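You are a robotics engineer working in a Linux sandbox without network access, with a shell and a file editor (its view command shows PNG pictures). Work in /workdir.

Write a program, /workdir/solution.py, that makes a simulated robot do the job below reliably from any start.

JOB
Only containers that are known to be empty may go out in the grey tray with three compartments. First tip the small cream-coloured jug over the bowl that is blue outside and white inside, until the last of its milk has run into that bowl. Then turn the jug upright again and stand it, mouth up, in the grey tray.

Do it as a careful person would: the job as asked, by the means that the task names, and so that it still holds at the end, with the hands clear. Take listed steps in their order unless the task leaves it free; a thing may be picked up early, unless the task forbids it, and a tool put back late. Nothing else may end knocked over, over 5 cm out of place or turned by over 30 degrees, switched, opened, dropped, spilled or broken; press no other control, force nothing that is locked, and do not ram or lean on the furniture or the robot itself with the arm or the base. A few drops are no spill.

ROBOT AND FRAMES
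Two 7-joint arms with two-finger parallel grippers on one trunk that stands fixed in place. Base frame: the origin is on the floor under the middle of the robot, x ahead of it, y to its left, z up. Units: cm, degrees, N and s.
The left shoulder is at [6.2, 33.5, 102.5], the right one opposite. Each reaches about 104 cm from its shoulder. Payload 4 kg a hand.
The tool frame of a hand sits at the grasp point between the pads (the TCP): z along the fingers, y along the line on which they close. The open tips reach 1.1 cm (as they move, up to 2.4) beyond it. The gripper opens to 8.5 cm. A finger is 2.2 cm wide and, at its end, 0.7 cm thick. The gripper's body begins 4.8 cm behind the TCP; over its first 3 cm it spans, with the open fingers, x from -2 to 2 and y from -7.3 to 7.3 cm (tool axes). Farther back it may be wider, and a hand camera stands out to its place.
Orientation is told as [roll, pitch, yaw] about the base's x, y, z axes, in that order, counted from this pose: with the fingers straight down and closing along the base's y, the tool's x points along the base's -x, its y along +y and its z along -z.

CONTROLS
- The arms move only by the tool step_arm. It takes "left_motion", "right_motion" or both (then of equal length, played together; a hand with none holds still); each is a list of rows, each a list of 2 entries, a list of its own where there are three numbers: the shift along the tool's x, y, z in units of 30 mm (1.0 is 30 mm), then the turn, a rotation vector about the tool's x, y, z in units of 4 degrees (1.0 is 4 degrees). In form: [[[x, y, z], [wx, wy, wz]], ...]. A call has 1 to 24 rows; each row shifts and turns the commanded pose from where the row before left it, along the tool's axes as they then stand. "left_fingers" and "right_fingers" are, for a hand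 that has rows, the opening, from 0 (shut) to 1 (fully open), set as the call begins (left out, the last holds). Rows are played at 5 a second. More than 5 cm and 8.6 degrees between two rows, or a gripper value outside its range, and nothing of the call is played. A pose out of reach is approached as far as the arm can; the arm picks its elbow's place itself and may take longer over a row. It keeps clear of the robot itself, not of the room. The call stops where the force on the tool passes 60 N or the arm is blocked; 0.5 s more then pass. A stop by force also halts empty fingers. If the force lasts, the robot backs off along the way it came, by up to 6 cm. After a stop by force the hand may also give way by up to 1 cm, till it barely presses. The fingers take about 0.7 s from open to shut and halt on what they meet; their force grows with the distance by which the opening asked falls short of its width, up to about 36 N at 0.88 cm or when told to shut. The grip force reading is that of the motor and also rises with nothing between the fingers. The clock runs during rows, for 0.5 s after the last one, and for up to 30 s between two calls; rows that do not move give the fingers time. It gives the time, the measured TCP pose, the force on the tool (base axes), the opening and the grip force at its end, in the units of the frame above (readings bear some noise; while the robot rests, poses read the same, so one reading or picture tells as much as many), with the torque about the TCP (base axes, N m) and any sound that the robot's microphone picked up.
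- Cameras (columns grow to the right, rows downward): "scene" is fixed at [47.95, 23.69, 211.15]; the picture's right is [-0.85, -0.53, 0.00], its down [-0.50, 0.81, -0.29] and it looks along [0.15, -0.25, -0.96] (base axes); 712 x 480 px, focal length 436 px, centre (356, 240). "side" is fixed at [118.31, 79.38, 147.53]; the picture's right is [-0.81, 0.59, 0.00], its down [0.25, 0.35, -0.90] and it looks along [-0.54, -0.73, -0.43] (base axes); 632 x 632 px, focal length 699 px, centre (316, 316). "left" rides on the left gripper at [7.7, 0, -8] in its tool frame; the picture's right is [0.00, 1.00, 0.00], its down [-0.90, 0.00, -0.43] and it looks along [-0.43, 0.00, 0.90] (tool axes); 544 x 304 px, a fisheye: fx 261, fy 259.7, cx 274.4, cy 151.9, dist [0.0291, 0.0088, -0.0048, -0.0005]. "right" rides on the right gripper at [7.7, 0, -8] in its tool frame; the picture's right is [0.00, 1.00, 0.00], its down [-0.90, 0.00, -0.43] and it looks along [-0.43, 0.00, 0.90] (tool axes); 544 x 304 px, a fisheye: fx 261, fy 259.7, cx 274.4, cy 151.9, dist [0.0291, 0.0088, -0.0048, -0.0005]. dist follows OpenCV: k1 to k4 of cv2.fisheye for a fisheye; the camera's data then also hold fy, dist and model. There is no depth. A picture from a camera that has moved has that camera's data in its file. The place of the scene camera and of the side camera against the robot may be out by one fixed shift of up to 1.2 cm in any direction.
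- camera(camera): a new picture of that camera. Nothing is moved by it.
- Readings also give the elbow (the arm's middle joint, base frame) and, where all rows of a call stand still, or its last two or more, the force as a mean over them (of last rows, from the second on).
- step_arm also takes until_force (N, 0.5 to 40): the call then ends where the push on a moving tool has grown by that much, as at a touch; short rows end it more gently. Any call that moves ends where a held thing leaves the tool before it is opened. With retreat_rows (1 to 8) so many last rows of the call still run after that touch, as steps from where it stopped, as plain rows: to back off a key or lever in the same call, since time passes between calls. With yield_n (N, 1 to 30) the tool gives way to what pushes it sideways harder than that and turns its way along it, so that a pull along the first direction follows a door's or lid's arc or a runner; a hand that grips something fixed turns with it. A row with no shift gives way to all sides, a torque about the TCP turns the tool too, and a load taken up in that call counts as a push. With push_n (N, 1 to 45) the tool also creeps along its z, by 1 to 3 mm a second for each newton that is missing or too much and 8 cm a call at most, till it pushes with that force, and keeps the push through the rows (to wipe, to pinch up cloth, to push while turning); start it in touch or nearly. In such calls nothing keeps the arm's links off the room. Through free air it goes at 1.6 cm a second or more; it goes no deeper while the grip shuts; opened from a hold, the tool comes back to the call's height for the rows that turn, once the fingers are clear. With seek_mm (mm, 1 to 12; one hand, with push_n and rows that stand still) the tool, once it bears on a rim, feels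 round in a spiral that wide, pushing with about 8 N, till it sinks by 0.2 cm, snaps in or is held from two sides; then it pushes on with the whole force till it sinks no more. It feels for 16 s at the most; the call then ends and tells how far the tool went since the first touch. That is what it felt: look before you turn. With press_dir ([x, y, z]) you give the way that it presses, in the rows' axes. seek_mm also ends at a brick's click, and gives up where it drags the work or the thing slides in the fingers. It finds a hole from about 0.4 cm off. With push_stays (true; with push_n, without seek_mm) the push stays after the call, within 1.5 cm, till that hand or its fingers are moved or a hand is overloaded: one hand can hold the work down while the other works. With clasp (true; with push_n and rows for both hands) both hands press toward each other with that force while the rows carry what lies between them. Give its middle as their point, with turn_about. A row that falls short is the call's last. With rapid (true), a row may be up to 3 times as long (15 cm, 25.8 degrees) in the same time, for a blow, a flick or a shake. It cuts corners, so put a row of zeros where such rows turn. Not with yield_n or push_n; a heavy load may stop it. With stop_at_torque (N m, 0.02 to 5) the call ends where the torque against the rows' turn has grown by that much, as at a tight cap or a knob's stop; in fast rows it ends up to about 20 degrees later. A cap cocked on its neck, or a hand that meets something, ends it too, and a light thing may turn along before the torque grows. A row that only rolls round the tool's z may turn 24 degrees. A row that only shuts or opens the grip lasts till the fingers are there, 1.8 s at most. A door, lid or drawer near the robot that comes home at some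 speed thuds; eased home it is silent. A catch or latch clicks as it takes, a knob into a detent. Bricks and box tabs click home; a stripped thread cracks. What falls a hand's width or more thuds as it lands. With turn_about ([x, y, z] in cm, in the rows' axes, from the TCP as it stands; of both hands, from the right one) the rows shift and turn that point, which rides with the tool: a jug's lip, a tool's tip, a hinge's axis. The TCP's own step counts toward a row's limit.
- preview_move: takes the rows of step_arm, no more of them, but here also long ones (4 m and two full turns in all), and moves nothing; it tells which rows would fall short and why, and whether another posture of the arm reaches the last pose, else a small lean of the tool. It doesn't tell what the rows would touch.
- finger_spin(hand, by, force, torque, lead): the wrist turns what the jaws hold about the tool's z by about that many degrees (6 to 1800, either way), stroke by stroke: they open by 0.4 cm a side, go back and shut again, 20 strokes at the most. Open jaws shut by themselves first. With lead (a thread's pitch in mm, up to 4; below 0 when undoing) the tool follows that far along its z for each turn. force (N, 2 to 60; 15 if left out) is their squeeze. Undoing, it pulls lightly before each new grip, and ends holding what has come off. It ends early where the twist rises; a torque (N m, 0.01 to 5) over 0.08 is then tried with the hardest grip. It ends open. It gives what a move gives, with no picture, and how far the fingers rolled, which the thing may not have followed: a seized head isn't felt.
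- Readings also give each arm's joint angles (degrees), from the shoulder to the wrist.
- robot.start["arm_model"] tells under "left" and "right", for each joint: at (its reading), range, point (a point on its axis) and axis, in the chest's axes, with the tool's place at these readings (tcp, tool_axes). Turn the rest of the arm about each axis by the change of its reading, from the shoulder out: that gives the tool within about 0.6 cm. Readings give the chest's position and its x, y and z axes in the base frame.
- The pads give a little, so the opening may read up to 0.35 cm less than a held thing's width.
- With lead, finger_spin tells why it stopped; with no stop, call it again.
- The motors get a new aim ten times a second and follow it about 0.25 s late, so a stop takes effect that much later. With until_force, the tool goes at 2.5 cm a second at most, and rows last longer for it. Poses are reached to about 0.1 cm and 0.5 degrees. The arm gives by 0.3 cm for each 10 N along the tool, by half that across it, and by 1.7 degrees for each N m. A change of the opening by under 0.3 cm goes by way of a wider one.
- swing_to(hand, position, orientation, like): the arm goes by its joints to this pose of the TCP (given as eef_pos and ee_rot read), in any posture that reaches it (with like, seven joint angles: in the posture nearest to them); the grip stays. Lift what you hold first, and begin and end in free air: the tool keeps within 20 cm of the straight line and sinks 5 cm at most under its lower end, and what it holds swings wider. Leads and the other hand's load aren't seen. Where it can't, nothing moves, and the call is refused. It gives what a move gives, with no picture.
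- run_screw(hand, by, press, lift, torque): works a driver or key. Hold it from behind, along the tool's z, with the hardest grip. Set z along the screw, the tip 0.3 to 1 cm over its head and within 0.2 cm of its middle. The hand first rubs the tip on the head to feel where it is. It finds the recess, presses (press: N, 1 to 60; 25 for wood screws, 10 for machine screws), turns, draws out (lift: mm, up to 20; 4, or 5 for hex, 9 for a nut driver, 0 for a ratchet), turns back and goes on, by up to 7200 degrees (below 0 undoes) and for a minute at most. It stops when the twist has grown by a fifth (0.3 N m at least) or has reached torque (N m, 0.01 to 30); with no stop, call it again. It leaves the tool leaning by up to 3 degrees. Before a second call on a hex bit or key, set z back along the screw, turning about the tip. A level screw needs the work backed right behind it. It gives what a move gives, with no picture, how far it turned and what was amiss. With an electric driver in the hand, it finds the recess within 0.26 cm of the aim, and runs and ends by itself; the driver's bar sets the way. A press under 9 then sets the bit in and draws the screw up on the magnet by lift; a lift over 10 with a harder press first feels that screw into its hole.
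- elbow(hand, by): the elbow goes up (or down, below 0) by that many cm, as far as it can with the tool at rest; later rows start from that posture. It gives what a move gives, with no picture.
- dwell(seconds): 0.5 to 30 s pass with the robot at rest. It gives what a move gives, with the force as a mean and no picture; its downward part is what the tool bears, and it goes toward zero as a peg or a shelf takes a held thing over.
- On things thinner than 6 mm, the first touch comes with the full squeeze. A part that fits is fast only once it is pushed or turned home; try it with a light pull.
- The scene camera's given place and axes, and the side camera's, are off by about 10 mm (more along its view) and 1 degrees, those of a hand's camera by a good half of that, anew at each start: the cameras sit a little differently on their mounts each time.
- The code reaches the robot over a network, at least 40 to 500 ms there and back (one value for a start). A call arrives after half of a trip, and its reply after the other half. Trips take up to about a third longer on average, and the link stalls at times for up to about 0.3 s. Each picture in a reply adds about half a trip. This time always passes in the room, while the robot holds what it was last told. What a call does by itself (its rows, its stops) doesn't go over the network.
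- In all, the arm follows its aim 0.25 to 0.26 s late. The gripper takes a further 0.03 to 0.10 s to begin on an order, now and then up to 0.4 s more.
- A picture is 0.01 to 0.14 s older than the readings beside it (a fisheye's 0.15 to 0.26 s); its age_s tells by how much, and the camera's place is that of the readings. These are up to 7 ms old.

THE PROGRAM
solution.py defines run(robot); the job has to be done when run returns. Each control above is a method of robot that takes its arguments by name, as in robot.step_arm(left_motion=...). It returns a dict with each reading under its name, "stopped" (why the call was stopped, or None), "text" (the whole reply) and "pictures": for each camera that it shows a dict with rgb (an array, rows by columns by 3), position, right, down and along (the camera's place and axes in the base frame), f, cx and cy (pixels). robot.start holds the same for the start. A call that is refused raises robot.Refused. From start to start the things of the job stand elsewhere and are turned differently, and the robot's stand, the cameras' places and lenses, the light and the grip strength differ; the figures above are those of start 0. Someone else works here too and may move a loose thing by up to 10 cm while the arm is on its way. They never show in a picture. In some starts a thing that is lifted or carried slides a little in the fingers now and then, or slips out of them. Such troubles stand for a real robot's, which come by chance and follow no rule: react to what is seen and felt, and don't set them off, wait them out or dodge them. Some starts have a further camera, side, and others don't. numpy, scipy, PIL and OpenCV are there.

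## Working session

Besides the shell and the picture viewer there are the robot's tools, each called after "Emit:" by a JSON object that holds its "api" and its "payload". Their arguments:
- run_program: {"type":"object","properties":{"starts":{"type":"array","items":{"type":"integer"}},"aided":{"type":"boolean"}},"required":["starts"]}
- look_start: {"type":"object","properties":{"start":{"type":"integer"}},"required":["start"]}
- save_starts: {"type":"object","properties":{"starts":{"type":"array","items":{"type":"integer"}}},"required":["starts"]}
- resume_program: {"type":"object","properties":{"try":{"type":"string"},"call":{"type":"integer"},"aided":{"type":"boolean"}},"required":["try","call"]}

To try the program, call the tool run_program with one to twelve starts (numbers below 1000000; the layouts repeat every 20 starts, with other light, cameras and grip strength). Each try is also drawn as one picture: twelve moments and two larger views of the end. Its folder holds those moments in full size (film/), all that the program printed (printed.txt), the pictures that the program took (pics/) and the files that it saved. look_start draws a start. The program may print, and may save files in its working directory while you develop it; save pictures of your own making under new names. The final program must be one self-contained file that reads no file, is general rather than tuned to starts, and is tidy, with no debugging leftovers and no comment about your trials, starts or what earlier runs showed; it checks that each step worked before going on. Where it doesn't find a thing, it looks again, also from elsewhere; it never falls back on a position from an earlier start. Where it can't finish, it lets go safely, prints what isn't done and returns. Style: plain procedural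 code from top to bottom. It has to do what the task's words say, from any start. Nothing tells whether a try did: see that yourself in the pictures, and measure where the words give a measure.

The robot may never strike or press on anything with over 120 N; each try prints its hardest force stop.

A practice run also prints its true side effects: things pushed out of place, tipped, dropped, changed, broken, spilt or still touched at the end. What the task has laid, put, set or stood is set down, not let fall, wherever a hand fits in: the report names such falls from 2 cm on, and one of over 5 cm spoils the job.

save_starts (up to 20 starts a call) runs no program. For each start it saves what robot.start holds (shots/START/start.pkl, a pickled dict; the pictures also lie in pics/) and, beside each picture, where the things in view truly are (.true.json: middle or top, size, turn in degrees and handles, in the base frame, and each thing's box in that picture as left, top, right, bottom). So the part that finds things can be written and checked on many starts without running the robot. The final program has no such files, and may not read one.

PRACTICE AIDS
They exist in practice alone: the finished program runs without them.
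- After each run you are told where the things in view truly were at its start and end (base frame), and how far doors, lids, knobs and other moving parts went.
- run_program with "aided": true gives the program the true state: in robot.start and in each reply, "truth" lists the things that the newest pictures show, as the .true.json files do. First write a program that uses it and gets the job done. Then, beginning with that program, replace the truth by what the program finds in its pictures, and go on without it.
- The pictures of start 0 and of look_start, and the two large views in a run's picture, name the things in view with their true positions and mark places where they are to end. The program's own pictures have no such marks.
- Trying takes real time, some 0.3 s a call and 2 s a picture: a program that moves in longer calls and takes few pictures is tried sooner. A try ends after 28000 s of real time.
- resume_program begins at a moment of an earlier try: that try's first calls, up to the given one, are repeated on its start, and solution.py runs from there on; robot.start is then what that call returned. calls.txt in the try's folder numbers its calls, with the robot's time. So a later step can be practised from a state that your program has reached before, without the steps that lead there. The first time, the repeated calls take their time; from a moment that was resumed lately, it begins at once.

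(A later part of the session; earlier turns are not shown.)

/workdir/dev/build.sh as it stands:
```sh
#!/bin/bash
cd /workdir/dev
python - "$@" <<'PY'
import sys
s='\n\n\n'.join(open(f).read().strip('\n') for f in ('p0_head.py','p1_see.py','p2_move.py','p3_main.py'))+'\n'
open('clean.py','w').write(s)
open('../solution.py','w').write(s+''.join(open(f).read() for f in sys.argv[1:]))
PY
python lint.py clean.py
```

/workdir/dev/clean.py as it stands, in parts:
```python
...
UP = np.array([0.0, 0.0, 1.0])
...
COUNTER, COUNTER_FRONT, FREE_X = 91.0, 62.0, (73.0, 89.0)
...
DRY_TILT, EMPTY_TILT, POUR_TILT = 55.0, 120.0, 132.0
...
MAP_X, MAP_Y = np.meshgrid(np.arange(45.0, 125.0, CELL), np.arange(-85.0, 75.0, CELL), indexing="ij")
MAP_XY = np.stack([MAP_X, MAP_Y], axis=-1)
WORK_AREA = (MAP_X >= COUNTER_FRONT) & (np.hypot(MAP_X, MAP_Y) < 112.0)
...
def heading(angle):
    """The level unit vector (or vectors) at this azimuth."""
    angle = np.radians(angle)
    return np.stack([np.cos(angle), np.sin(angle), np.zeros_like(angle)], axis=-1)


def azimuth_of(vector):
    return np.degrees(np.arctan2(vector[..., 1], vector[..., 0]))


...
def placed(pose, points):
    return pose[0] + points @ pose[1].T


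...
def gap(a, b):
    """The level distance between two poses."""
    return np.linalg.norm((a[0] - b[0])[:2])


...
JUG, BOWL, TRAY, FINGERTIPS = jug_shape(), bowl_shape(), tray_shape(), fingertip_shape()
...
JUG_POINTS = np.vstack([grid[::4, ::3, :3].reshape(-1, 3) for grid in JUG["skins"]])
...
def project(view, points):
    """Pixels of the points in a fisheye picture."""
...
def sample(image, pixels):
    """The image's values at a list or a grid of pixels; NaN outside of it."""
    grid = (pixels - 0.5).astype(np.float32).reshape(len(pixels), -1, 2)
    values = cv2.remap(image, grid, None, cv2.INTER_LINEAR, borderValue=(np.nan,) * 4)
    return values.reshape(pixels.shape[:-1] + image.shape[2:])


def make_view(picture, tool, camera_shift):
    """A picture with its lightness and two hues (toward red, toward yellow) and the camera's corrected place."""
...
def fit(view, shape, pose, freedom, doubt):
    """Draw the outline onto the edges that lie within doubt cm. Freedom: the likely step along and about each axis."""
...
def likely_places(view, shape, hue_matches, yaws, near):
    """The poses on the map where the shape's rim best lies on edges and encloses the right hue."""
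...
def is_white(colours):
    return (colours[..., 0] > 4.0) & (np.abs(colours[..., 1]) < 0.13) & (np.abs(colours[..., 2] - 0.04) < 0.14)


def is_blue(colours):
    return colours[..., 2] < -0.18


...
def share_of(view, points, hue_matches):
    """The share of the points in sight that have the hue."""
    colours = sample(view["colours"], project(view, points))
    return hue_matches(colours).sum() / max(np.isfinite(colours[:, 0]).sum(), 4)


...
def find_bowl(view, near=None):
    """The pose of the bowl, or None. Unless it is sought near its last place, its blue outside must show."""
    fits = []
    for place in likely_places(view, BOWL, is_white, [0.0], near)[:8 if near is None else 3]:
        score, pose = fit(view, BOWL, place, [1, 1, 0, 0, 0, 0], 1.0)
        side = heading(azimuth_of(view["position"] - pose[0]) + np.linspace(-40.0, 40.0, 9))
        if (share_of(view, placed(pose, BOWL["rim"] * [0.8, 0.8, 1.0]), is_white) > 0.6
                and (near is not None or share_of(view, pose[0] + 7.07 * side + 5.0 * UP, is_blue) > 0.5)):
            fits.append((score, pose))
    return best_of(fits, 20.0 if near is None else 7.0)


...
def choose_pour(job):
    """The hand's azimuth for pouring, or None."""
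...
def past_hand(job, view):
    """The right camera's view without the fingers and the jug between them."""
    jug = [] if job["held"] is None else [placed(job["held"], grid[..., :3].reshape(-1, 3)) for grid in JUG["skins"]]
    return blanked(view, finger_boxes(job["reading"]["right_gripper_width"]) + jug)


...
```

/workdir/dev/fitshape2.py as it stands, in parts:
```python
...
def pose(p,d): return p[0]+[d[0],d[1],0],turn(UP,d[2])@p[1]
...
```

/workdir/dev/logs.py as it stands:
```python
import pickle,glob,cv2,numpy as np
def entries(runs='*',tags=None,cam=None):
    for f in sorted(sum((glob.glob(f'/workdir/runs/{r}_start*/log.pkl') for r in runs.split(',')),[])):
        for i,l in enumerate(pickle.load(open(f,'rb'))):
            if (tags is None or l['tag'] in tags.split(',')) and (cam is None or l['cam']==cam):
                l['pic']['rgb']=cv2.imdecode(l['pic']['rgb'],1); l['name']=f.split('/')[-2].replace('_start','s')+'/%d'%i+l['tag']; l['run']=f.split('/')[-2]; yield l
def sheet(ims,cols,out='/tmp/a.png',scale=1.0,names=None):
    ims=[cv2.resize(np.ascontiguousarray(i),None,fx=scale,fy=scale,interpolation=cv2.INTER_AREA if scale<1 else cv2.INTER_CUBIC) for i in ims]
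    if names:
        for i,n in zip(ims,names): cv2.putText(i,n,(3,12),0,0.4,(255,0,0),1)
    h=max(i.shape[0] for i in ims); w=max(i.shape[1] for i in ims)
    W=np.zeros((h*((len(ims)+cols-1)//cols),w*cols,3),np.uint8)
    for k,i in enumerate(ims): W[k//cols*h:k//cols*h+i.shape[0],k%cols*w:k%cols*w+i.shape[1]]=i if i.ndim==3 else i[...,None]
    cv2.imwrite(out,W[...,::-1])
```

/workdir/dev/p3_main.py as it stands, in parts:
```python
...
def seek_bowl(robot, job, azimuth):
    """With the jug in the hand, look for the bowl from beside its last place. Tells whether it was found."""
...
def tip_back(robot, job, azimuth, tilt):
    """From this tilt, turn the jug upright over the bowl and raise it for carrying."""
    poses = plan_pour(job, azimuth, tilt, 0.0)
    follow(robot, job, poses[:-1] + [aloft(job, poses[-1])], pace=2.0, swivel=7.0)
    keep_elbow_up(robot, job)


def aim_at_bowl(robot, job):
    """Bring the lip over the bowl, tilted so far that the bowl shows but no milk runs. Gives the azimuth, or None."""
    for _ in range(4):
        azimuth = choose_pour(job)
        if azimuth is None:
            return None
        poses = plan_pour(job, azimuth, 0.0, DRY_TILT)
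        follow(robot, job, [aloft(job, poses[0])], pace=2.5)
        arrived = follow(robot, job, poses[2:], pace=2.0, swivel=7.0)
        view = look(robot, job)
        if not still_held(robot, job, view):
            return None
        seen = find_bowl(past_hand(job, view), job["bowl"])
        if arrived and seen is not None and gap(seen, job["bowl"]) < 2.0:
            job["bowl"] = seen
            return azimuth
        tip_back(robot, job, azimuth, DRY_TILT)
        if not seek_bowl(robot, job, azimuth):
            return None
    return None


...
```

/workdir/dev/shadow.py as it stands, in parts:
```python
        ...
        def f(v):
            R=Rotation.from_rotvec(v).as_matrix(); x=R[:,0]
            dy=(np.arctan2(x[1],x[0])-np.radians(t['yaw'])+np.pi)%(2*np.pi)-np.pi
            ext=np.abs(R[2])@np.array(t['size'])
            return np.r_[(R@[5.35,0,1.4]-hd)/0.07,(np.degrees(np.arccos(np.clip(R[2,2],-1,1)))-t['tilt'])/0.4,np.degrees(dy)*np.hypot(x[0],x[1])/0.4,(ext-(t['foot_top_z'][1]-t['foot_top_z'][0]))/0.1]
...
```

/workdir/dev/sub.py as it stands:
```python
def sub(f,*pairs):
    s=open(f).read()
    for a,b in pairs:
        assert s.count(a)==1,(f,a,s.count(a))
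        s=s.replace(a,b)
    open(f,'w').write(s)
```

```bash
cd /workdir/runs; for f in 014_start*/notes.txt; do echo "== $f"; grep -E "False|None$|NONE|SHORT|REFUSED|FORCED|MOVED|FAKE|slipped" $f | grep -v "calibrate\|let_go\|set_down None\|shuffle_jug None" | cut -c1-110 | tr '\n' ';'; echo; grep -o "ez=[0-9]*" $f | sort -t= -k2 -n | head -1; done; echo; grep -v "^ [0-9]* left\|find_tray" 014_start48/notes.txt | cut -c1-120 | sed -n 20,110p
```

```text
== 014_start47/notes.txt
FAKE bowl [-1.4 -8.8  0. ];FAKE tray [7.4 4.5 0. ];  SHORT [-0.  -0.2  1. ] 0 [ 63  81  72  52 -49   0 -26];    find_held_jug 23/6/22 NONE;
ez=108
== 014_start48/notes.txt
FORCED (array([-7.00000000e+00,  8.57252759e-16,  0.00000000e+00]), 30.0, np.float64(45.0)) 25.00000000000003;MOVED jug [-7.1 -0.2  0. ] 30;FAKE bowl [ 2.3 -5.8  0. ];FAKE tray [5.  4.3 0. ];    find_bowl -12/-99/-99 NONE;    find_bowl -16/-20/-99 NONE;    find_bowl -17/-18/-99 NONE;    find_bowl -14/-16/-99 NONE;<< aim_at_bowl None;< pour False;  SHORT [ 0. -0.  1.] 1 [-18  55 -47  99 -22 -40  52];    find_held_jug 22/14/19 NONE;FAKE bowl [-2.6 -3.9  0. ];FAKE tray [-7.3  4.2  0. ];    find_bowl -17/-29/-99 NONE;  SHORT [ 0.2 -0.   1. ] 0 [ 48  60  27  66 -15 -11 -10];
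ez=111
== 014_start51/notes.txt
FORCED (array([ 4.2862638e-16, -7.0000000e+00,  0.0000000e+00]), 30.0, np.float64(150.0)) 40.0;MOVED jug [-0.2 -6.9  0. ] 29;FAKE bowl [5.5 5.6 0. ];FAKE tray [-6.8  2.1  0. ];    find_bowl none NONE;  SHORT [ 0.1 -0.2  1. ] 0 [ 53  68  34  48 -63   2  31];
ez=115
== 014_start54/notes.txt
FORCED (array([7., 0., 0.]), -30.0, np.float64(150.0)) 40.0;MOVED jug [7.1 0.  0. ] -30;FAKE bowl [-0.7 -4.5  0. ];FAKE tray [-3.   9.3  0. ];  SHORT [0.1 0.  1.1] 0 [ 65  84  77  52 -75  -2  -6];    find_held_jug 24/7/7 NONE;
ez=106
== 014_start57/notes.txt
    find_bowl none NONE;    find_bowl none NONE;FORCED (array([7., 0., 0.]), -30.0, np.float64(150.0)) 40.0;MOVED jug [7. 0. 0.] -30;    find_bowl none NONE;    find_bowl none NONE;    find_bowl none NONE;FAKE bowl [ 7.6 -0.   0. ];FAKE tray [-2.2 -3.5  0. ];    find_bowl 6/2/-99 NONE;  SHORT [0.1 0.  1. ] 0 [ 40  63  10  63 -28 -27  11];    find_bowl none NONE;    find_bowl none NONE;    find_bowl none NONE;
ez=105
== 014_start58/notes.txt
FORCED (array([4.2862638e-16, 7.0000000e+00, 0.0000000e+00]), 30.0, np.float64(45.0)) 25.00000000000003;MOVED jug [-0.   6.7  0. ] 31;< take_jug False;FAKE bowl [-7.  -1.1  0. ];FAKE tray [4.3 5.  0. ];  SHORT [-0.3 -0.   0.9] 0 [ 50  65  21  64 -53 -32  27];    find_tray 44/-99/-99 NONE;    find_tray 13/11/-99 NONE;
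ez=116
== 014_start64/notes.txt
FORCED (array([-7.00000000e+00,  8.57252759e-16,  0.00000000e+00]), -30.0, np.float64(45.0)) 25.00000000000003;MOVED jug [-6.8  0.   0. ] -29;FAKE bowl [ 0.8 10.   0. ];FAKE tray [-4.6  7.1  0. ];    find_bowl none NONE;  SHORT [ 0.  -0.1  1. ] 0 [ 41  61  12  61 -42 -13  27];
ez=116
== 014_start65/notes.txt
FORCED (array([7., 0., 0.]), -30.0, np.float64(150.0)) 40.0;MOVED jug [7. 0. 0.] -29;< take_jug False;    find_bowl none NONE;FAKE bowl [-1.1 -4.5  0. ];FAKE tray [-6.2 -4.2  0. ];  SHORT [-0.1 -0.   0.8] 1 [ 31  57  -5  67 -46 -21  43];
ez=121

<< close_in True
< shuffle_jug None
> survey
 7 right t=78 w=8.50 g=0 q=[-21 -18 -52 112  34  32 -58] ez=142 fz=-0.30
MOVED jug [-7.1 -0.2  0. ] 30
    find_jug 83/37/72 err [ 0.22 -0.27] -3
    find_bowl 83/-99/-99 err [ 0.35 -0.33] 0
< survey True
> take_jug
 10 right t=99 w=8.50 g=0 q=[-50  37 -60  87 -18  30  62] ez=136 fz=-0.30
    find_bowl 20/-99/-99 err [ 0.24 -0.14] 0
    find_jug 90/-99/64 err [ 0.28 -0.2 ] -2
>> close_in
 11 right t=105 w=8.50 g=0 q=[-45  69 -69  80 -11  25  84] ez=118 fz=-0.10
    find_jug 114/-99/62 err [ 0.22 -0.07] -1
 12 right t=112 w=8.50 g=0 q=[-36  73 -67  72 -10  25  84] ez=115 fz=0.50
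<< close_in True
 13 right t=118 w=6.98 g=35 q=[-35  62 -65  66 -12  33  75] ez=123 fz=-2.90
    find_held_jug 44/22/-99 err [0.03 0.21 0.08] [ 0  0 -1]  tilt 0 tcp [0.2 0.8 6. ]
< take_jug True
FAKE bowl [ 2.3 -5.8  0. ]
FAKE tray [5.  4.3 0. ]
> pour
>> aim_at_bowl
 14 right t=128 w=6.98 g=35 q=[-24  47 -21  87 -18 -35  85] ez=131 fz=-2.10
    find_held_jug 39/19/5 err [0.02 0.15 0.01] [0 0 0]  tilt 55 tcp [0.2 0.7 6. ]
    find_bowl -12/-99/-99 NONE
>>> seek_bowl
 15 right t=138 w=6.98 g=34 q=[ -6  32 -48 112 -55 -54  55] ez=138 fz=-2.20
    find_bowl 64/-99/-99 err [-0.05 -0.06] 0
<<< seek_bowl True
 16 right t=147 w=6.98 g=35 q=[-22  45 -23  94 -17 -39  85] ez=132 fz=-2.60
    find_held_jug 47/24/16 err [-0.01  0.17  0.02] [-1  0  0]  tilt 55 tcp [0.2 0.8 6. ]
    find_bowl -16/-20/-99 NONE
>>> seek_bowl
 17 right t=157 w=6.98 g=35 q=[ -2  30 -51 118 -55 -60  51] ez=139 fz=-3.00
    find_bowl 68/-99/-99 err [ 0.06 -0.25] 0
<<< seek_bowl True
 18 right t=167 w=6.98 g=34 q=[-23  45 -22  94 -12 -40  81] ez=133 fz=-3.10
    find_held_jug 45/24/6 err [-0.01  0.07 -0.05] [-1  1  0]  tilt 56 tcp [0.1 0.7 6. ]
    find_bowl -17/-18/-99 NONE
>>> seek_bowl
 19 right t=177 w=6.98 g=34 q=[ -2  30 -50 118 -55 -59  51] ez=139 fz=-1.80
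    find_bowl 65/-99/-99 err [ 0.16 -0.43] 0
<<< seek_bowl True
 20 right t=187 w=6.98 g=35 q=[-22  45 -21  94 -12 -39  80] ez=133 fz=-1.70
    find_held_jug 45/26/1 err [ 0.02  0.11 -0.1 ] [-2  1  0]  tilt 56 tcp [0.1 0.7 6. ]
    find_bowl -14/-16/-99 NONE
>>> seek_bowl
 21 right t=197 w=6.98 g=34 q=[ -2  30 -49 118 -54 -60  51] ez=139 fz=-2.40
    find_bowl 71/-99/-99 err [ 0.07 -0.28] 0
<<< seek_bowl True
<< aim_at_bowl None
< pour False
> set_down
 22 right t=207 w=6.98 g=34 q=[-19  49 -48  98 -26 -37  54] ez=130 fz=-2.50
    find_held_jug 42/25/0 err [ 0.05  0.13 -0.  ] [4 0 0]  tilt 2 tcp [0.1 0.7 6.1]
  STOP step_arm stopped in row 21 (right hand): the force on the tool changed by as much as was asked; the commanded
  SHORT [ 0. -0.  1.] 1 [-18  55 -47  99 -22 -40  52]
>> let_go
 24 right t=223 w=8.53 g=0 q=[-18  55 -47  99 -22 -40  52] ez=127 fz=0.00
    find_held_jug 42/18/3 err [0.04 0.15 0.05] [ 0  0 -1]  tilt 0 tcp [0.2 0.7 6. ]
<< let_go None
< set_down None
> survey
 25 right t=238 w=8.53 g=0 q=[-21 -18 -53 112  34  32 -58] ez=142 fz=-0.10
    find_jug 106/39/66 err [ 0.1  -0.41] -5
    find_bowl 79/-99/-99 err [ 0.25 -0.42] 0
< survey True
> take_jug
 28 right t=256 w=8.53 g=0 q=[ 26  13  16 106  18   4 -22] ez=144 fz=-0.80
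    find_bowl 62/-27/-99 err [-0.01 -0.03] 0
    find_jug 85/24/46 err [ 0.09 -0.29] -3
>> close_in
 29 right t=263 w=8.53 g=0 q=[ 22  36  18 114  12 -40 -18] ez=136 fz=0.20
    find_jug 109/-99/56 err [ 0.07 -0.2 ] -1
 30 right t=270 w=8.53 g=0 q=[ 18  44  15 101  16 -36 -21] ez=132 fz=-0.50
<< close_in True
 31 right t=277 w=7.00 g=35 q=[ 14  33  10  96  23 -20 -25] ez=138 fz=-2.40
    find_held_jug 22/14/19 NONE
< take_jug True
FAKE bowl [-2.6 -3.9  0. ]
FAKE tray [-7.3  4.2  0. ]
> pour
>> aim_at_bowl
 32 right t=285 w=7.00 g=34 q=[ 18  46  47 101  12 -36  16] ez=131 fz=-1.90
    find_held_jug 33/20/3 err [-0.03  0.07 -0.3 ] [-7  1  0]  tilt 55 tcp [0.1 0.6 6. ]
    find_bowl 21/-22/-99 err [ 0.18 -0.15] 0
>>> seek_bowl
 33 right t=295 w=7.00 g=34 q=[ 58  24  31 126 -40 -42  13] ez=141 fz=-2.90
    find_bowl 65/-99/-99 err [ 0.16 -0.42] 0
```

```bash
cd /workdir/dev; grep -B3 "find_bowl none" ../runs/014_start57/notes.txt | grep right | cut -c1-12 | tr '\n' ' '; grep -B3 "find_tray.*NONE" ../runs/014_start58/notes.txt | cut -c1-80; cat > t_pre.py <<'E'
from logs import *
exec(open('clean.py').read())
ims=[];names=[]
want={'014_start48':(14,16,18,31,32),'014_start57':(2,3,4),'014_start47':(12,13,14,15,16,17,18)}
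for l in entries('014'):
    i=int(l['name'].split('/')[1][:2].rstrip('stclr'))  if l['name'].split('/')[1][1].isdigit() else int(l['name'].split('/')[1][0])
    if i in want.get(l['run'],()) and l['cam']=='right' and (l['run']!='014_start47' or l['tag']=='let_go'):
        ims.append(l['pic']['rgb']); names.append(l['name'])
sheet(ims,3,names=names,scale=0.9)
E
python t_pre.py
```

```text
 2 right t=2  3 right t=3  9 right t=8  10 right t=  11 right t=  28 right t=  29 right t=  30 right t=  29 right t=256 w=8.57 g=0 q=[-22 -18 -53 112  32  32 -56] ez=142 fz=0.20
    find_jug 105/33/63 err [0.25 0.01] 3
    find_bowl 66/-99/-99 err [-0.05 -0.04] 0
    find_tray 44/-99/-99 NONE
 30 right t=264 w=8.57 g=0 q=[-51 -19 -65 118  45  31 -77] ez=142 fz=1.20
    find_tray 13/11/-99 NONE
```

View /tmp/a.png

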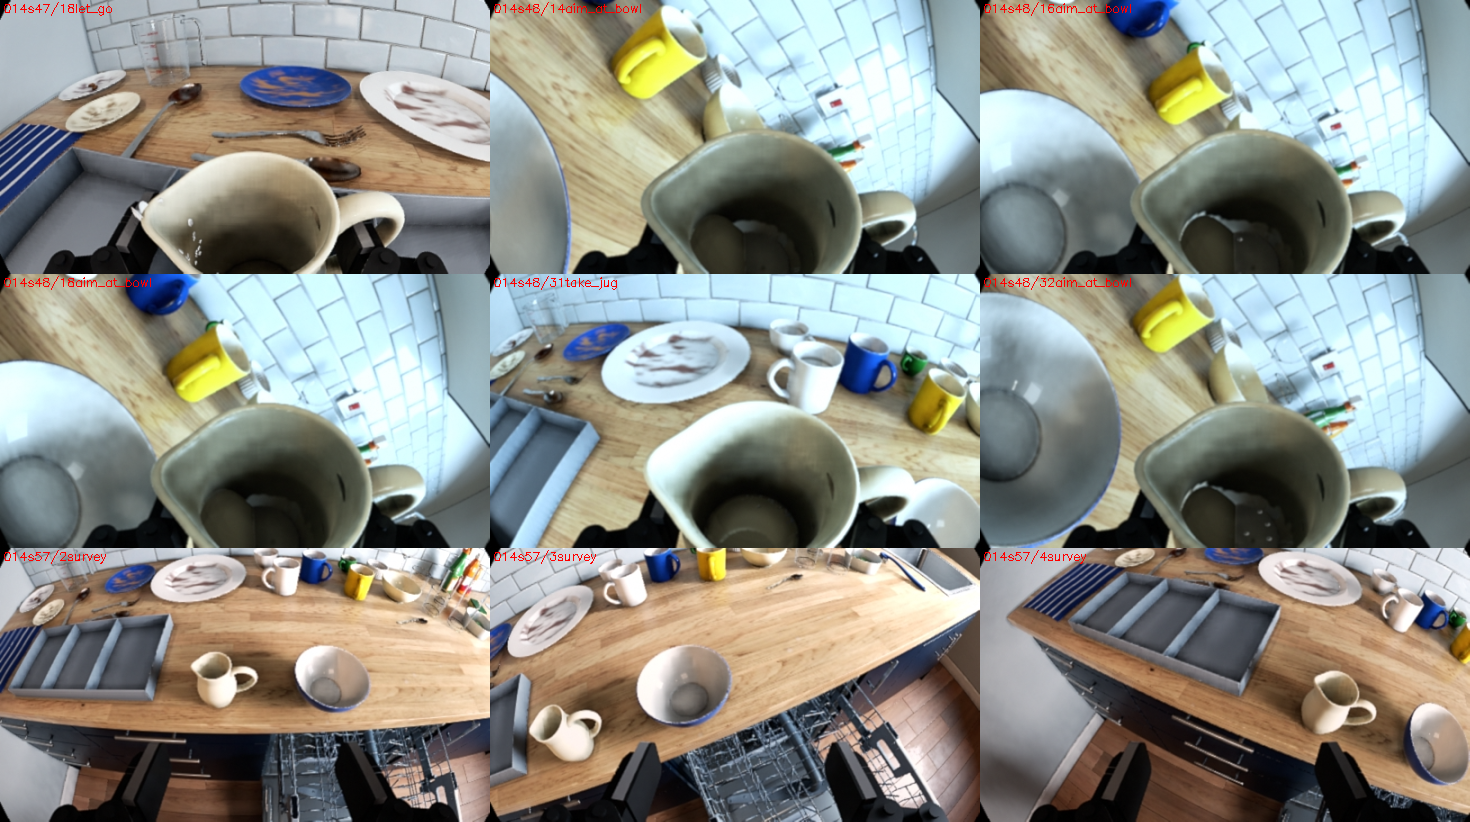

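```bash
cd /workdir/dev; cat > t_hue.py <<'E'
from logs import *
exec(open('clean.py').read())
np.set_printoptions(precision=2,suppress=True,linewidth=200)
rows=[]
def med(v,P,least=6):
    c=sample(v['colours'],project(v,P)); c=c[np.isfinite(c[:,0])]
    return np.median(c,0) if len(c)>=least else np.full(3,np.nan)
for l in entries('007,009,010,011,012,013,014'):
    v=make_view(l['pic'],l['tool'],l.get('shift',np.zeros(3)) if l['cam']=='right' else np.zeros(3))
    if l['cam']=='right':
        if l['width']<8 and l.get('held') is None: continue
        v=past_hand({'held':l.get('held'),'reading':{'right_gripper_width':l['width']}},v)
    T=l['things']; nan=np.full(3,np.nan)
    P=np.dstack([MAP_XY,np.full(MAP_X.shape,COUNTER)])[WORK_AREA&(MAP_X<103)][::23]
    r=dict(name=l['name'],run=l['run'],cam=l['cam'],tag=l['tag'],counter=med(v,P),white=nan,blue=nan,grey=nan,cream=nan)
    if 'bowl' in T and l['cam']=='right':
        b=T['bowl']; r['white']=med(v,placed(b,BOWL['rim']*[.8,.8,1]),12)
        if l['tag'] in('survey','seek_bowl'): r['blue']=med(v,b[0]+7.07*heading(azimuth_of(v['position']-b[0])+np.linspace(-40,40,9))+5*UP)
    if 'tray' in T and l['tag'] in('survey','run','take_jug','set_down') and (l['cam']=='left' or l['tag']=='survey'): r['grey']=med(v,placed(T['tray'],TRAY['rim']*[.85,.75,1]),20)
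    if 'jug' in T and l['cam']=='right' and l['width']>8 and gap(l['tool'],T['jug'])>3: r['cream']=med(v,placed(T['jug'],JUG_POINTS),100)
    rows.append(r)
pickle.dump(rows,open('/tmp/hue.pkl','wb'))
C=np.array([r['counter'] for r in rows])
print(len(rows),len({r['run'] for r in rows}))
print('counter',np.nanpercentile(C,[0,2,50,98,100],axis=0).T)
for k in('white','blue','grey','cream'):
    A=np.array([r[k] for r in rows]); print(k,np.isfinite(A[:,0]).sum()); print(np.hstack([np.nanpercentile(A,[0,2,50,98,100],axis=0).T,np.nanpercentile(A-C,[0,2,50,98,100],axis=0).T]))
for n in('014s48/16aim_at_bowl','014s57/2survey','014s57/3survey','014s57/4survey'):
    for r in rows:
        if r['name']==n: print(n,[(k,r[k]) for k in('counter','white','blue')])
E
python t_hue.py
```

```text
Traceback (most recent call last):
  File "/workdir/dev/t_hue.py", line 15, in <module>
    r=dict(name=l['name'],run=l['run'],cam=l['cam'],tag=l['tag'],counter=med(v,P),white=nan,blue=nan,grey=nan,cream=nan)
                                                                         ~~~^^^^^
  File "/workdir/dev/t_hue.py", line 6, in med
    c=sample(v['colours'],project(v,P)); c=c[np.isfinite(c[:,0])]
                          ~~~~~~~^^^^^
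  File "<string>", line 238, in project
KeyError: 'dist'
```

```bash
cd /workdir/dev; sed -i "s/^for l in entries('007,009,010,011,012,013,014'):/for l in entries('007,009,010,011,012,013,014'):\n    if l['cam'] not in ('left','right'): continue/" t_hue.py; python t_hue.py
```

```text
798 36
counter [[ 4.35  4.6   4.94  5.27  5.48]
 [-0.2  -0.11  0.09  0.2   0.23]
 [-0.14 -0.13  0.17  0.31  0.36]]
white 373
[[ 4.71  4.96  5.34  5.57  5.59 -0.36 -0.1   0.37  0.63  0.88]
 [-0.12 -0.09  0.01  0.07  0.14 -0.2  -0.18 -0.11  0.03  0.08]
 [-0.05 -0.03  0.03  0.1   0.12 -0.29 -0.27 -0.18  0.03  0.1 ]]
blue 133
[[ 3.81  3.95  4.33  4.9   5.16 -1.11 -0.96 -0.66 -0.13  0.33]
 [-0.21 -0.2  -0.04  0.21  0.22 -0.34 -0.25 -0.14  0.06  0.06]
 [-0.5  -0.47 -0.34  0.2   0.3  -0.77 -0.67 -0.51 -0.03  0.01]]
grey 286
[[ 4.03  4.1   4.67  5.02  5.07 -0.82 -0.7  -0.28 -0.04 -0.02]
 [-0.22 -0.19 -0.08  0.02  0.04 -0.27 -0.26 -0.2  -0.06 -0.03]
 [-0.17 -0.17 -0.08  0.    0.03 -0.36 -0.35 -0.27 -0.05 -0.04]]
cream 350
[[ 4.72  4.91  5.24  5.47  5.54 -0.32  0.03  0.3   0.51  0.59]
 [-0.07 -0.03  0.03  0.12  0.16 -0.17 -0.15 -0.07  0.1   0.15]
 [-0.01  0.02  0.12  0.23  0.28 -0.21 -0.19 -0.07  0.19  0.23]]
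014s48/16aim_at_bowl [('counter', array([ 5.18, -0.07,  0.01], dtype=float32)), ('white', array([ 5.46, -0.11, -0.02], dtype=float32)), ('blue', array([nan, nan, nan]))]
014s57/2survey [('counter', array([5.01, 0.15, 0.19], dtype=float32)), ('white', array([5.14, 0.06, 0.05], dtype=float32)), ('blue', array([4.63, 0.19, 0.08], dtype=float32))]
014s57/3survey [('counter', array([5.2 , 0.16, 0.21], dtype=float32)), ('white', array([5.1 , 0.05, 0.04], dtype=float32)), ('blue', array([ 4.84,  0.13, -0.05], dtype=float32))]
014s57/4survey [('counter', array([4.83, 0.14, 0.16], dtype=float32)), ('white', array([5.06, 0.08, 0.08], dtype=float32)), ('blue', array([ 3.95,  0.08, -0.24], dtype=float32))]
```

```bash
cd /workdir/dev; cp clean.py old_clean.py; python - <<'E'
from sub import sub
sub('p1_see.py',
 ('''    return (colours[..., 0] > 4.0) & (np.abs(colours[..., 1]) < 0.13) & (np.abs(colours[..., 2] - 0.04) < 0.14)''',
  '''    return (colours[..., 0] > 4.0) & (colours[..., 1] + colours[..., 2] < 0.26) & ~is_blue(colours)'''),
 ('colours[..., 2] < -0.18','colours[..., 2] < -0.14'),
 ('''        if (share_of(view, placed(pose, BOWL["rim"] * [0.8, 0.8, 1.0]), is_white) > 0.6
                and (near is not None or share_of(view, pose[0] + 7.07 * side + 5.0 * UP, is_blue) > 0.5)):
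            fits.append((score, pose))
''','''        white = share_of(view, placed(pose, BOWL["rim"] * [0.8, 0.8, 1.0]), is_white)
        blue = max(share_of(view, pose[0] + 7.2 * side + z * UP, is_blue) for z in np.arange(4.5, 7.1, 0.5))
        if white > 0.6 and (near is not None or blue > 0.4):
            fits.append((score, pose))
'''))
E
bash build.sh
cat > t_bowl.py <<'E'
import sys,time
from logs import *
exec(open(sys.argv[1]).read())
F=[0]; b0=best_of
def best_of(fits,least): F[0]=sorted(fits,key=lambda f:-f[0]); return b0(fits,least)
seen=set()
for l in entries(sys.argv[2],tags='survey,take_jug,aim_at_bowl,seek_bowl',cam='right'):
    T=l['things'].get('bowl')
    if T is None or (l['tag']=='take_jug' and l['width']<8): continue
    key=(l['run'],l['tag'],tuple(np.round(l['tool'][0]/3)))
    if key in seen: continue
    seen.add(key)
    v=past_hand({'held':l['held'],'reading':{'right_gripper_width':l['width']}},make_view(l['pic'],l['tool'],l['shift']))
    vis=np.isfinite(sample(v['colours'],project(v,placed(T,BOWL['rim'])))[:,0]).mean()
    p=find_bowl(v,None if l['tag'] in('survey','seek_bowl') else l['job']['bowl']); o=F[0]
    s,q=fit(v,BOWL,T,[1,1,0,0,0,0],0.5)
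    print(l['name'],'vis %.2f true %.0f'%(vis,s),'got %.0f %.0f %s'%(o[0][0] if o else -99,max([f[0] for f in o if gap(f[1],o[0][1])>2]+[-99]),'NONE' if p is None else '%.1f'%gap(p,T)))
E
(python t_bowl.py old_clean.py 011,012,013,014 > /tmp/o.txt &  python t_bowl.py clean.py 011,012,013,014 > /tmp/n.txt; wait); wc -l /tmp/n.txt; paste /tmp/o.txt <(cut -d' ' -f6- /tmp/n.txt) | awk '$1~/aim/ || ($3>0.2 && ($9=="NONE" || $13=="NONE")) || ($13!="NONE" && $13>1.8) || $12>10'
```

```text
undefined: [] unused: []
long lines: [] lines 988
128 /tmp/n.txt
011s20/9aim_at_bowl vis 0.27 true 13 got 13 1 0.2	got 13 1 0.2
011s22/9aim_at_bowl vis 0.25 true 10 got 11 -99 0.2	got 11 -99 0.2
011s31/15aim_at_bowl vis 0.29 true 13 got 14 -5 0.2	got 14 -5 0.2
011s38/15aim_at_bowl vis 0.21 true 9 got 10 -0 0.1	got 10 -0 0.1
012s24/14aim_at_bowl vis 0.27 true 18 got 19 -99 0.1	got 19 -99 0.1
012s24/18aim_at_bowl vis 0.23 true 10 got 11 -1 0.2	got 11 -1 0.2
012s25/2survey vis 1.00 true 78 got 80 -99 1.1	got 80 14 1.1
012s32/10aim_at_bowl vis 0.40 true 18 got 17 -99 0.2	got 17 -99 0.2
012s32/12aim_at_bowl vis 0.25 true 13 got 12 -99 0.3	got 12 -99 0.3
012s36/13aim_at_bowl vis 0.52 true 26 got 26 -5 0.1	got 26 -5 0.1
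012s36/15aim_at_bowl vis 0.29 true 13 got 14 -5 0.2	got 14 -5 0.2
012s39/14aim_at_bowl vis 0.21 true 11 got 10 -99 0.1	got 10 -99 0.1
012s39/16aim_at_bowl vis 0.27 true 14 got 14 -6 0.2	got 14 -6 0.2
013s42/2survey vis 1.00 true 85 got 84 -99 0.1	got 84 18 0.1
013s42/10aim_at_bowl vis 0.21 true 8 got -2 -99 NONE	got -2 -99 NONE
013s42/11seek_bowl vis 0.71 true 32 got -6 -99 NONE	got 31 -6 0.1
013s42/13aim_at_bowl vis 0.29 true 13 got 14 -99 0.1	got 14 -99 0.1
013s45/14aim_at_bowl vis 0.19 true 9 got 9 -99 0.2	got 9 -99 0.2
013s45/15seek_bowl vis 0.23 true 3 got -99 -99 NONE	got -17 -99 NONE
013s45/16seek_bowl vis 0.67 true 27 got -99 -99 NONE	got -6 -99 NONE
013s45/24take_jug vis 0.23 true 13 got -2 -5 NONE	got -2 -5 NONE
013s45/28aim_at_bowl vis 0.44 true 25 got 26 -10 0.2	got 26 -6 0.2
013s45/29seek_bowl vis 0.69 true 26 got -99 -99 NONE	got -13 -99 NONE
013s45/31aim_at_bowl vis 0.29 true 14 got 14 -10 0.3	got 14 -2 0.3
013s46/14aim_at_bowl vis 0.21 true 10 got 11 2 0.1	got 11 2 0.1
013s46/15seek_bowl vis 0.73 true 38 got -99 -99 NONE	got 39 -99 0.2
013s46/17aim_at_bowl vis 0.25 true 11 got 12 -1 0.0	got 12 3 0.0
013s50/16take_jug vis 1.00 true 67 got 64 17 0.4	got 64 17 0.4
013s50/20aim_at_bowl vis 0.12 true 5 got -99 -99 NONE	got -99 -99 NONE
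013s50/21seek_bowl vis 0.69 true 30 got -99 -99 NONE	got 31 -99 0.6
013s50/23aim_at_bowl vis 0.21 true 9 got 11 -99 0.2	got 11 -99 0.2
013s59/14aim_at_bowl vis 0.23 true 11 got 10 -99 0.0	got 10 -2 0.0
013s59/15seek_bowl vis 0.48 true 20 got -99 -99 NONE	got -99 -99 NONE
013s59/17aim_at_bowl vis 0.25 true 12 got 13 0 0.1	got 13 0 0.1
014s47/6take_jug vis 0.92 true 60 got 62 21 0.5	got 62 21 0.5
014s47/10aim_at_bowl vis 0.40 true 23 got 17 -99 0.2	got 17 -99 0.2
014s47/12aim_at_bowl vis 0.29 true 14 got 14 -99 0.2	got 14 -99 0.2
014s48/2survey vis 1.00 true 85 got 84 -99 0.4	got 84 30 0.4
014s48/14aim_at_bowl vis 0.23 true 11 got -12 -99 NONE	got -9 -99 NONE
014s48/15seek_bowl vis 1.00 true 62 got 64 -99 0.1	got 64 11 0.1
014s48/16aim_at_bowl vis 0.27 true 13 got -17 -20 NONE	got 14 -17 0.3
014s48/17seek_bowl vis 1.00 true 67 got 68 -99 0.3	got 68 25 0.3
014s48/21seek_bowl vis 1.00 true 67 got 71 -99 0.3	got 71 20 0.3
014s48/32aim_at_bowl vis 0.50 true 22 got 22 -11 0.2	got 22 -11 0.2
014s48/33seek_bowl vis 1.00 true 68 got 65 -99 0.5	got 65 28 0.5
014s51/14aim_at_bowl vis 0.15 true 5 got -99 -99 NONE	got -99 -99 NONE
014s51/15seek_bowl vis 0.73 true 53 got 55 18 0.8	got 55 18 0.8
014s51/16aim_at_bowl vis 0.25 true 12 got 12 -2 0.3	got 12 -99 0.3
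014s54/14aim_at_bowl vis 0.42 true 20 got 20 -4 0.2	got 20 -4 0.2
014s54/16aim_at_bowl vis 0.33 true 16 got 17 -5 0.2	got 17 -5 0.2
014s57/2survey vis 1.00 true 59 got -99 -99 NONE	got 58 -99 0.2
014s57/3survey vis 1.00 true 59 got -99 -99 NONE	got 58 -99 0.3
014s57/4survey vis 0.96 true 68 got 71 -99 0.5	got -99 -99 NONE
014s57/19aim_at_bowl vis 0.12 true 6 got 6 2 NONE	got 6 2 NONE
014s57/21aim_at_bowl vis 0.27 true 13 got 13 -3 0.1	got 13 -3 0.1
014s58/20aim_at_bowl vis 0.44 true 26 got 26 -5 0.1	got 26 -4 0.1
014s58/22aim_at_bowl vis 0.25 true 12 got 13 -99 0.2	got 13 -99 0.2
014s58/30survey vis 1.00 true 65 got -99 -99 NONE	got 65 -99 0.2
014s58/31survey vis 0.48 true 49 got -99 -99 NONE	got -99 -99 NONE
014s64/2survey vis 1.00 true 76 got 75 -99 0.2	got 75 28 0.2
014s64/14aim_at_bowl vis 0.06 true 5 got -99 -99 NONE	got -99 -99 NONE
014s64/16aim_at_bowl vis 0.27 true 12 got 13 -4 0.2	got 13 -4 0.2
014s65/20aim_at_bowl vis 0.27 true 11 got 11 -3 0.1	got 11 -3 0.1
014s65/22aim_at_bowl vis 0.25 true 12 got 12 -4 0.0	got 12 -4 0.0
```

```bash
cd /workdir/dev; cat > t_pre.py <<'E'
from logs import *
exec(open('clean.py').read())
np.set_printoptions(precision=2,suppress=True,linewidth=200)
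seen=set()
for l in entries('011,012,013,014',tags='survey,seek_bowl'):
    T=l['things'].get('bowl')
    if T is None: continue
    key=(l['run'],l['tag'],tuple(np.round(l['tool'][0]/3)))
    if key in seen: continue
    seen.add(key)
    v=past_hand({'held':l['held'],'reading':{'right_gripper_width':l['width']}},make_view(l['pic'],l['tool'],l['shift']))
    s,pose=fit(v,BOWL,T,[1,1,0,0,0,0],1.0)
    side = heading(azimuth_of(v["position"] - pose[0]) + np.linspace(-40.0, 40.0, 9))
    b=np.array([share_of(v, pose[0] + 7.2 * side + z * UP, is_blue) for z in np.arange(3.5, 7.1, 0.5)])
    pl=likely_places(v,BOWL,is_white,[0.0],None); rank=[i for i,p in enumerate(pl) if gap(p,T)<2.5][:1]
    w=share_of(v, placed(pose, BOWL["rim"] * [0.8, 0.8, 1.0]), is_white)
    if s>20 and (b[2:].max()<0.85 or w<0.9 or rank!=[0]): print(l['name'],round(s),b,'white %.2f'%w,rank, np.nanmin([np.nanmedian(sample(v['colours'],project(v,pose[0] + 7.2 * side + z * UP))[:,2]) for z in np.arange(3.5, 7.1, 0.5)]))
E
python t_pre.py 2>&1 | grep -v -i warn
```

```text
  if s>20 and (b[2:].max()<0.85 or w<0.9 or rank!=[0]): print(l['name'],round(s),b,'white %.2f'%w,rank, np.nanmin([np.nanmedian(sample(v['colours'],project(v,pose[0] + 7.2 * side + z * UP))[:,2]) for z in np.arange(3.5, 7.1, 0.5)]))
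  if s>20 and (b[2:].max()<0.85 or w<0.9 or rank!=[0]): print(l['name'],round(s),b,'white %.2f'%w,rank, np.nanmin([np.nanmedian(sample(v['colours'],project(v,pose[0] + 7.2 * side + z * UP))[:,2]) for z in np.arange(3.5, 7.1, 0.5)]))
011s22/2survey 74 [0.   0.33 0.89 1.   1.   1.   0.22 0.  ] white 1.00 [1] -0.38254106
013s42/11seek_bowl 32 [0.   0.   0.   0.   0.   0.5  0.25 0.  ] white 1.00 [0] -0.3188785
013s45/16seek_bowl 27 [0. 0. 0. 0. 0. 0. 0. 0.] white 1.00 [1] nan
013s45/29seek_bowl 25 [0. 0. 0. 0. 0. 0. 0. 0.] white 1.00 [2] nan
013s45/30seek_bowl 47 [0.   0.33 0.89 1.   1.   1.   0.89 0.  ] white 1.00 [1] -0.5331323
013s46/15seek_bowl 39 [0.   0.   0.   0.   0.25 0.5  0.75 0.  ] white 1.00 [0] -0.3665614
013s50/21seek_bowl 31 [0.   0.   0.   0.   0.25 0.5  0.   0.  ] white 1.00 [0] -0.22608924
014s57/2survey 59 [0.   0.   0.   0.   0.78 0.89 0.67 0.  ] white 0.90 [1] -0.34969974
014s57/3survey 59 [0.   0.   0.   0.   0.56 0.89 0.78 0.22] white 0.90 [0] -0.31632197
014s57/4survey 69 [0.   0.   0.71 1.   1.   1.   0.   0.  ] white 0.88 [15] -0.43325335
014s57/20seek_bowl 61 [0.   0.   0.67 1.   1.   1.   0.89 0.  ] white 0.83 [2] -0.48959333
014s58/31survey 49 [0.11 0.56 0.89 1.   1.   1.   0.   0.  ] white 1.00 [32] -0.4769144
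```

```bash
cd /workdir/dev; python - <<'E'
from sub import sub
sub('p1_see.py',('[:8 if near is None else 3]','[:20 if near is None else 4]'))
sub('p3_main.py',
 ('''    for _ in range(4):
        azimuth = choose_pour(job)''','''    seen_twice = False
    for _ in range(4):
        azimuth = choose_pour(job)'''),
 ('''        seen = find_bowl(past_hand(job, view), job["bowl"])
        if arrived and seen is not None and gap(seen, job["bowl"]) < 2.0:
            job["bowl"] = seen
            return azimuth
        tip_back(robot, job, azimuth, DRY_TILT)
        if not seek_bowl(robot, job, azimuth):
            return None
''','''        before, seen = job["bowl"], find_bowl(past_hand(job, view), job["bowl"])
        if arrived and (seen_twice if seen is None else gap(seen, before) < 2.0):
            job["bowl"] = seen or before
            return azimuth
        tip_back(robot, job, azimuth, DRY_TILT)
        if not seek_bowl(robot, job, azimuth):
            return None
        seen_twice = gap(job["bowl"], before) < 2.0
'''))
E
bash build.sh shadow.py; python t_bowl.py clean.py 011,012,013,014 > /tmp/n.txt; awk '($3>0.2 && $9=="NONE") || ($9!="NONE" && $9>1.8) || ($8>10 && $8>0.4*$7)' /tmp/n.txt
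```

```text
undefined: [] unused: []
long lines: [] lines 990
013s42/10aim_at_bowl vis 0.21 true 8 got -2 -11 NONE
013s45/15seek_bowl vis 0.23 true 3 got -17 -99 NONE
013s45/16seek_bowl vis 0.67 true 27 got -6 -16 NONE
013s45/29seek_bowl vis 0.69 true 26 got 1 -13 NONE
013s59/15seek_bowl vis 0.48 true 20 got -99 -99 NONE
014s48/14aim_at_bowl vis 0.23 true 11 got -9 -99 NONE
014s48/33seek_bowl vis 1.00 true 68 got 65 33 0.5
014s58/31survey vis 0.48 true 49 got -99 -99 NONE
```

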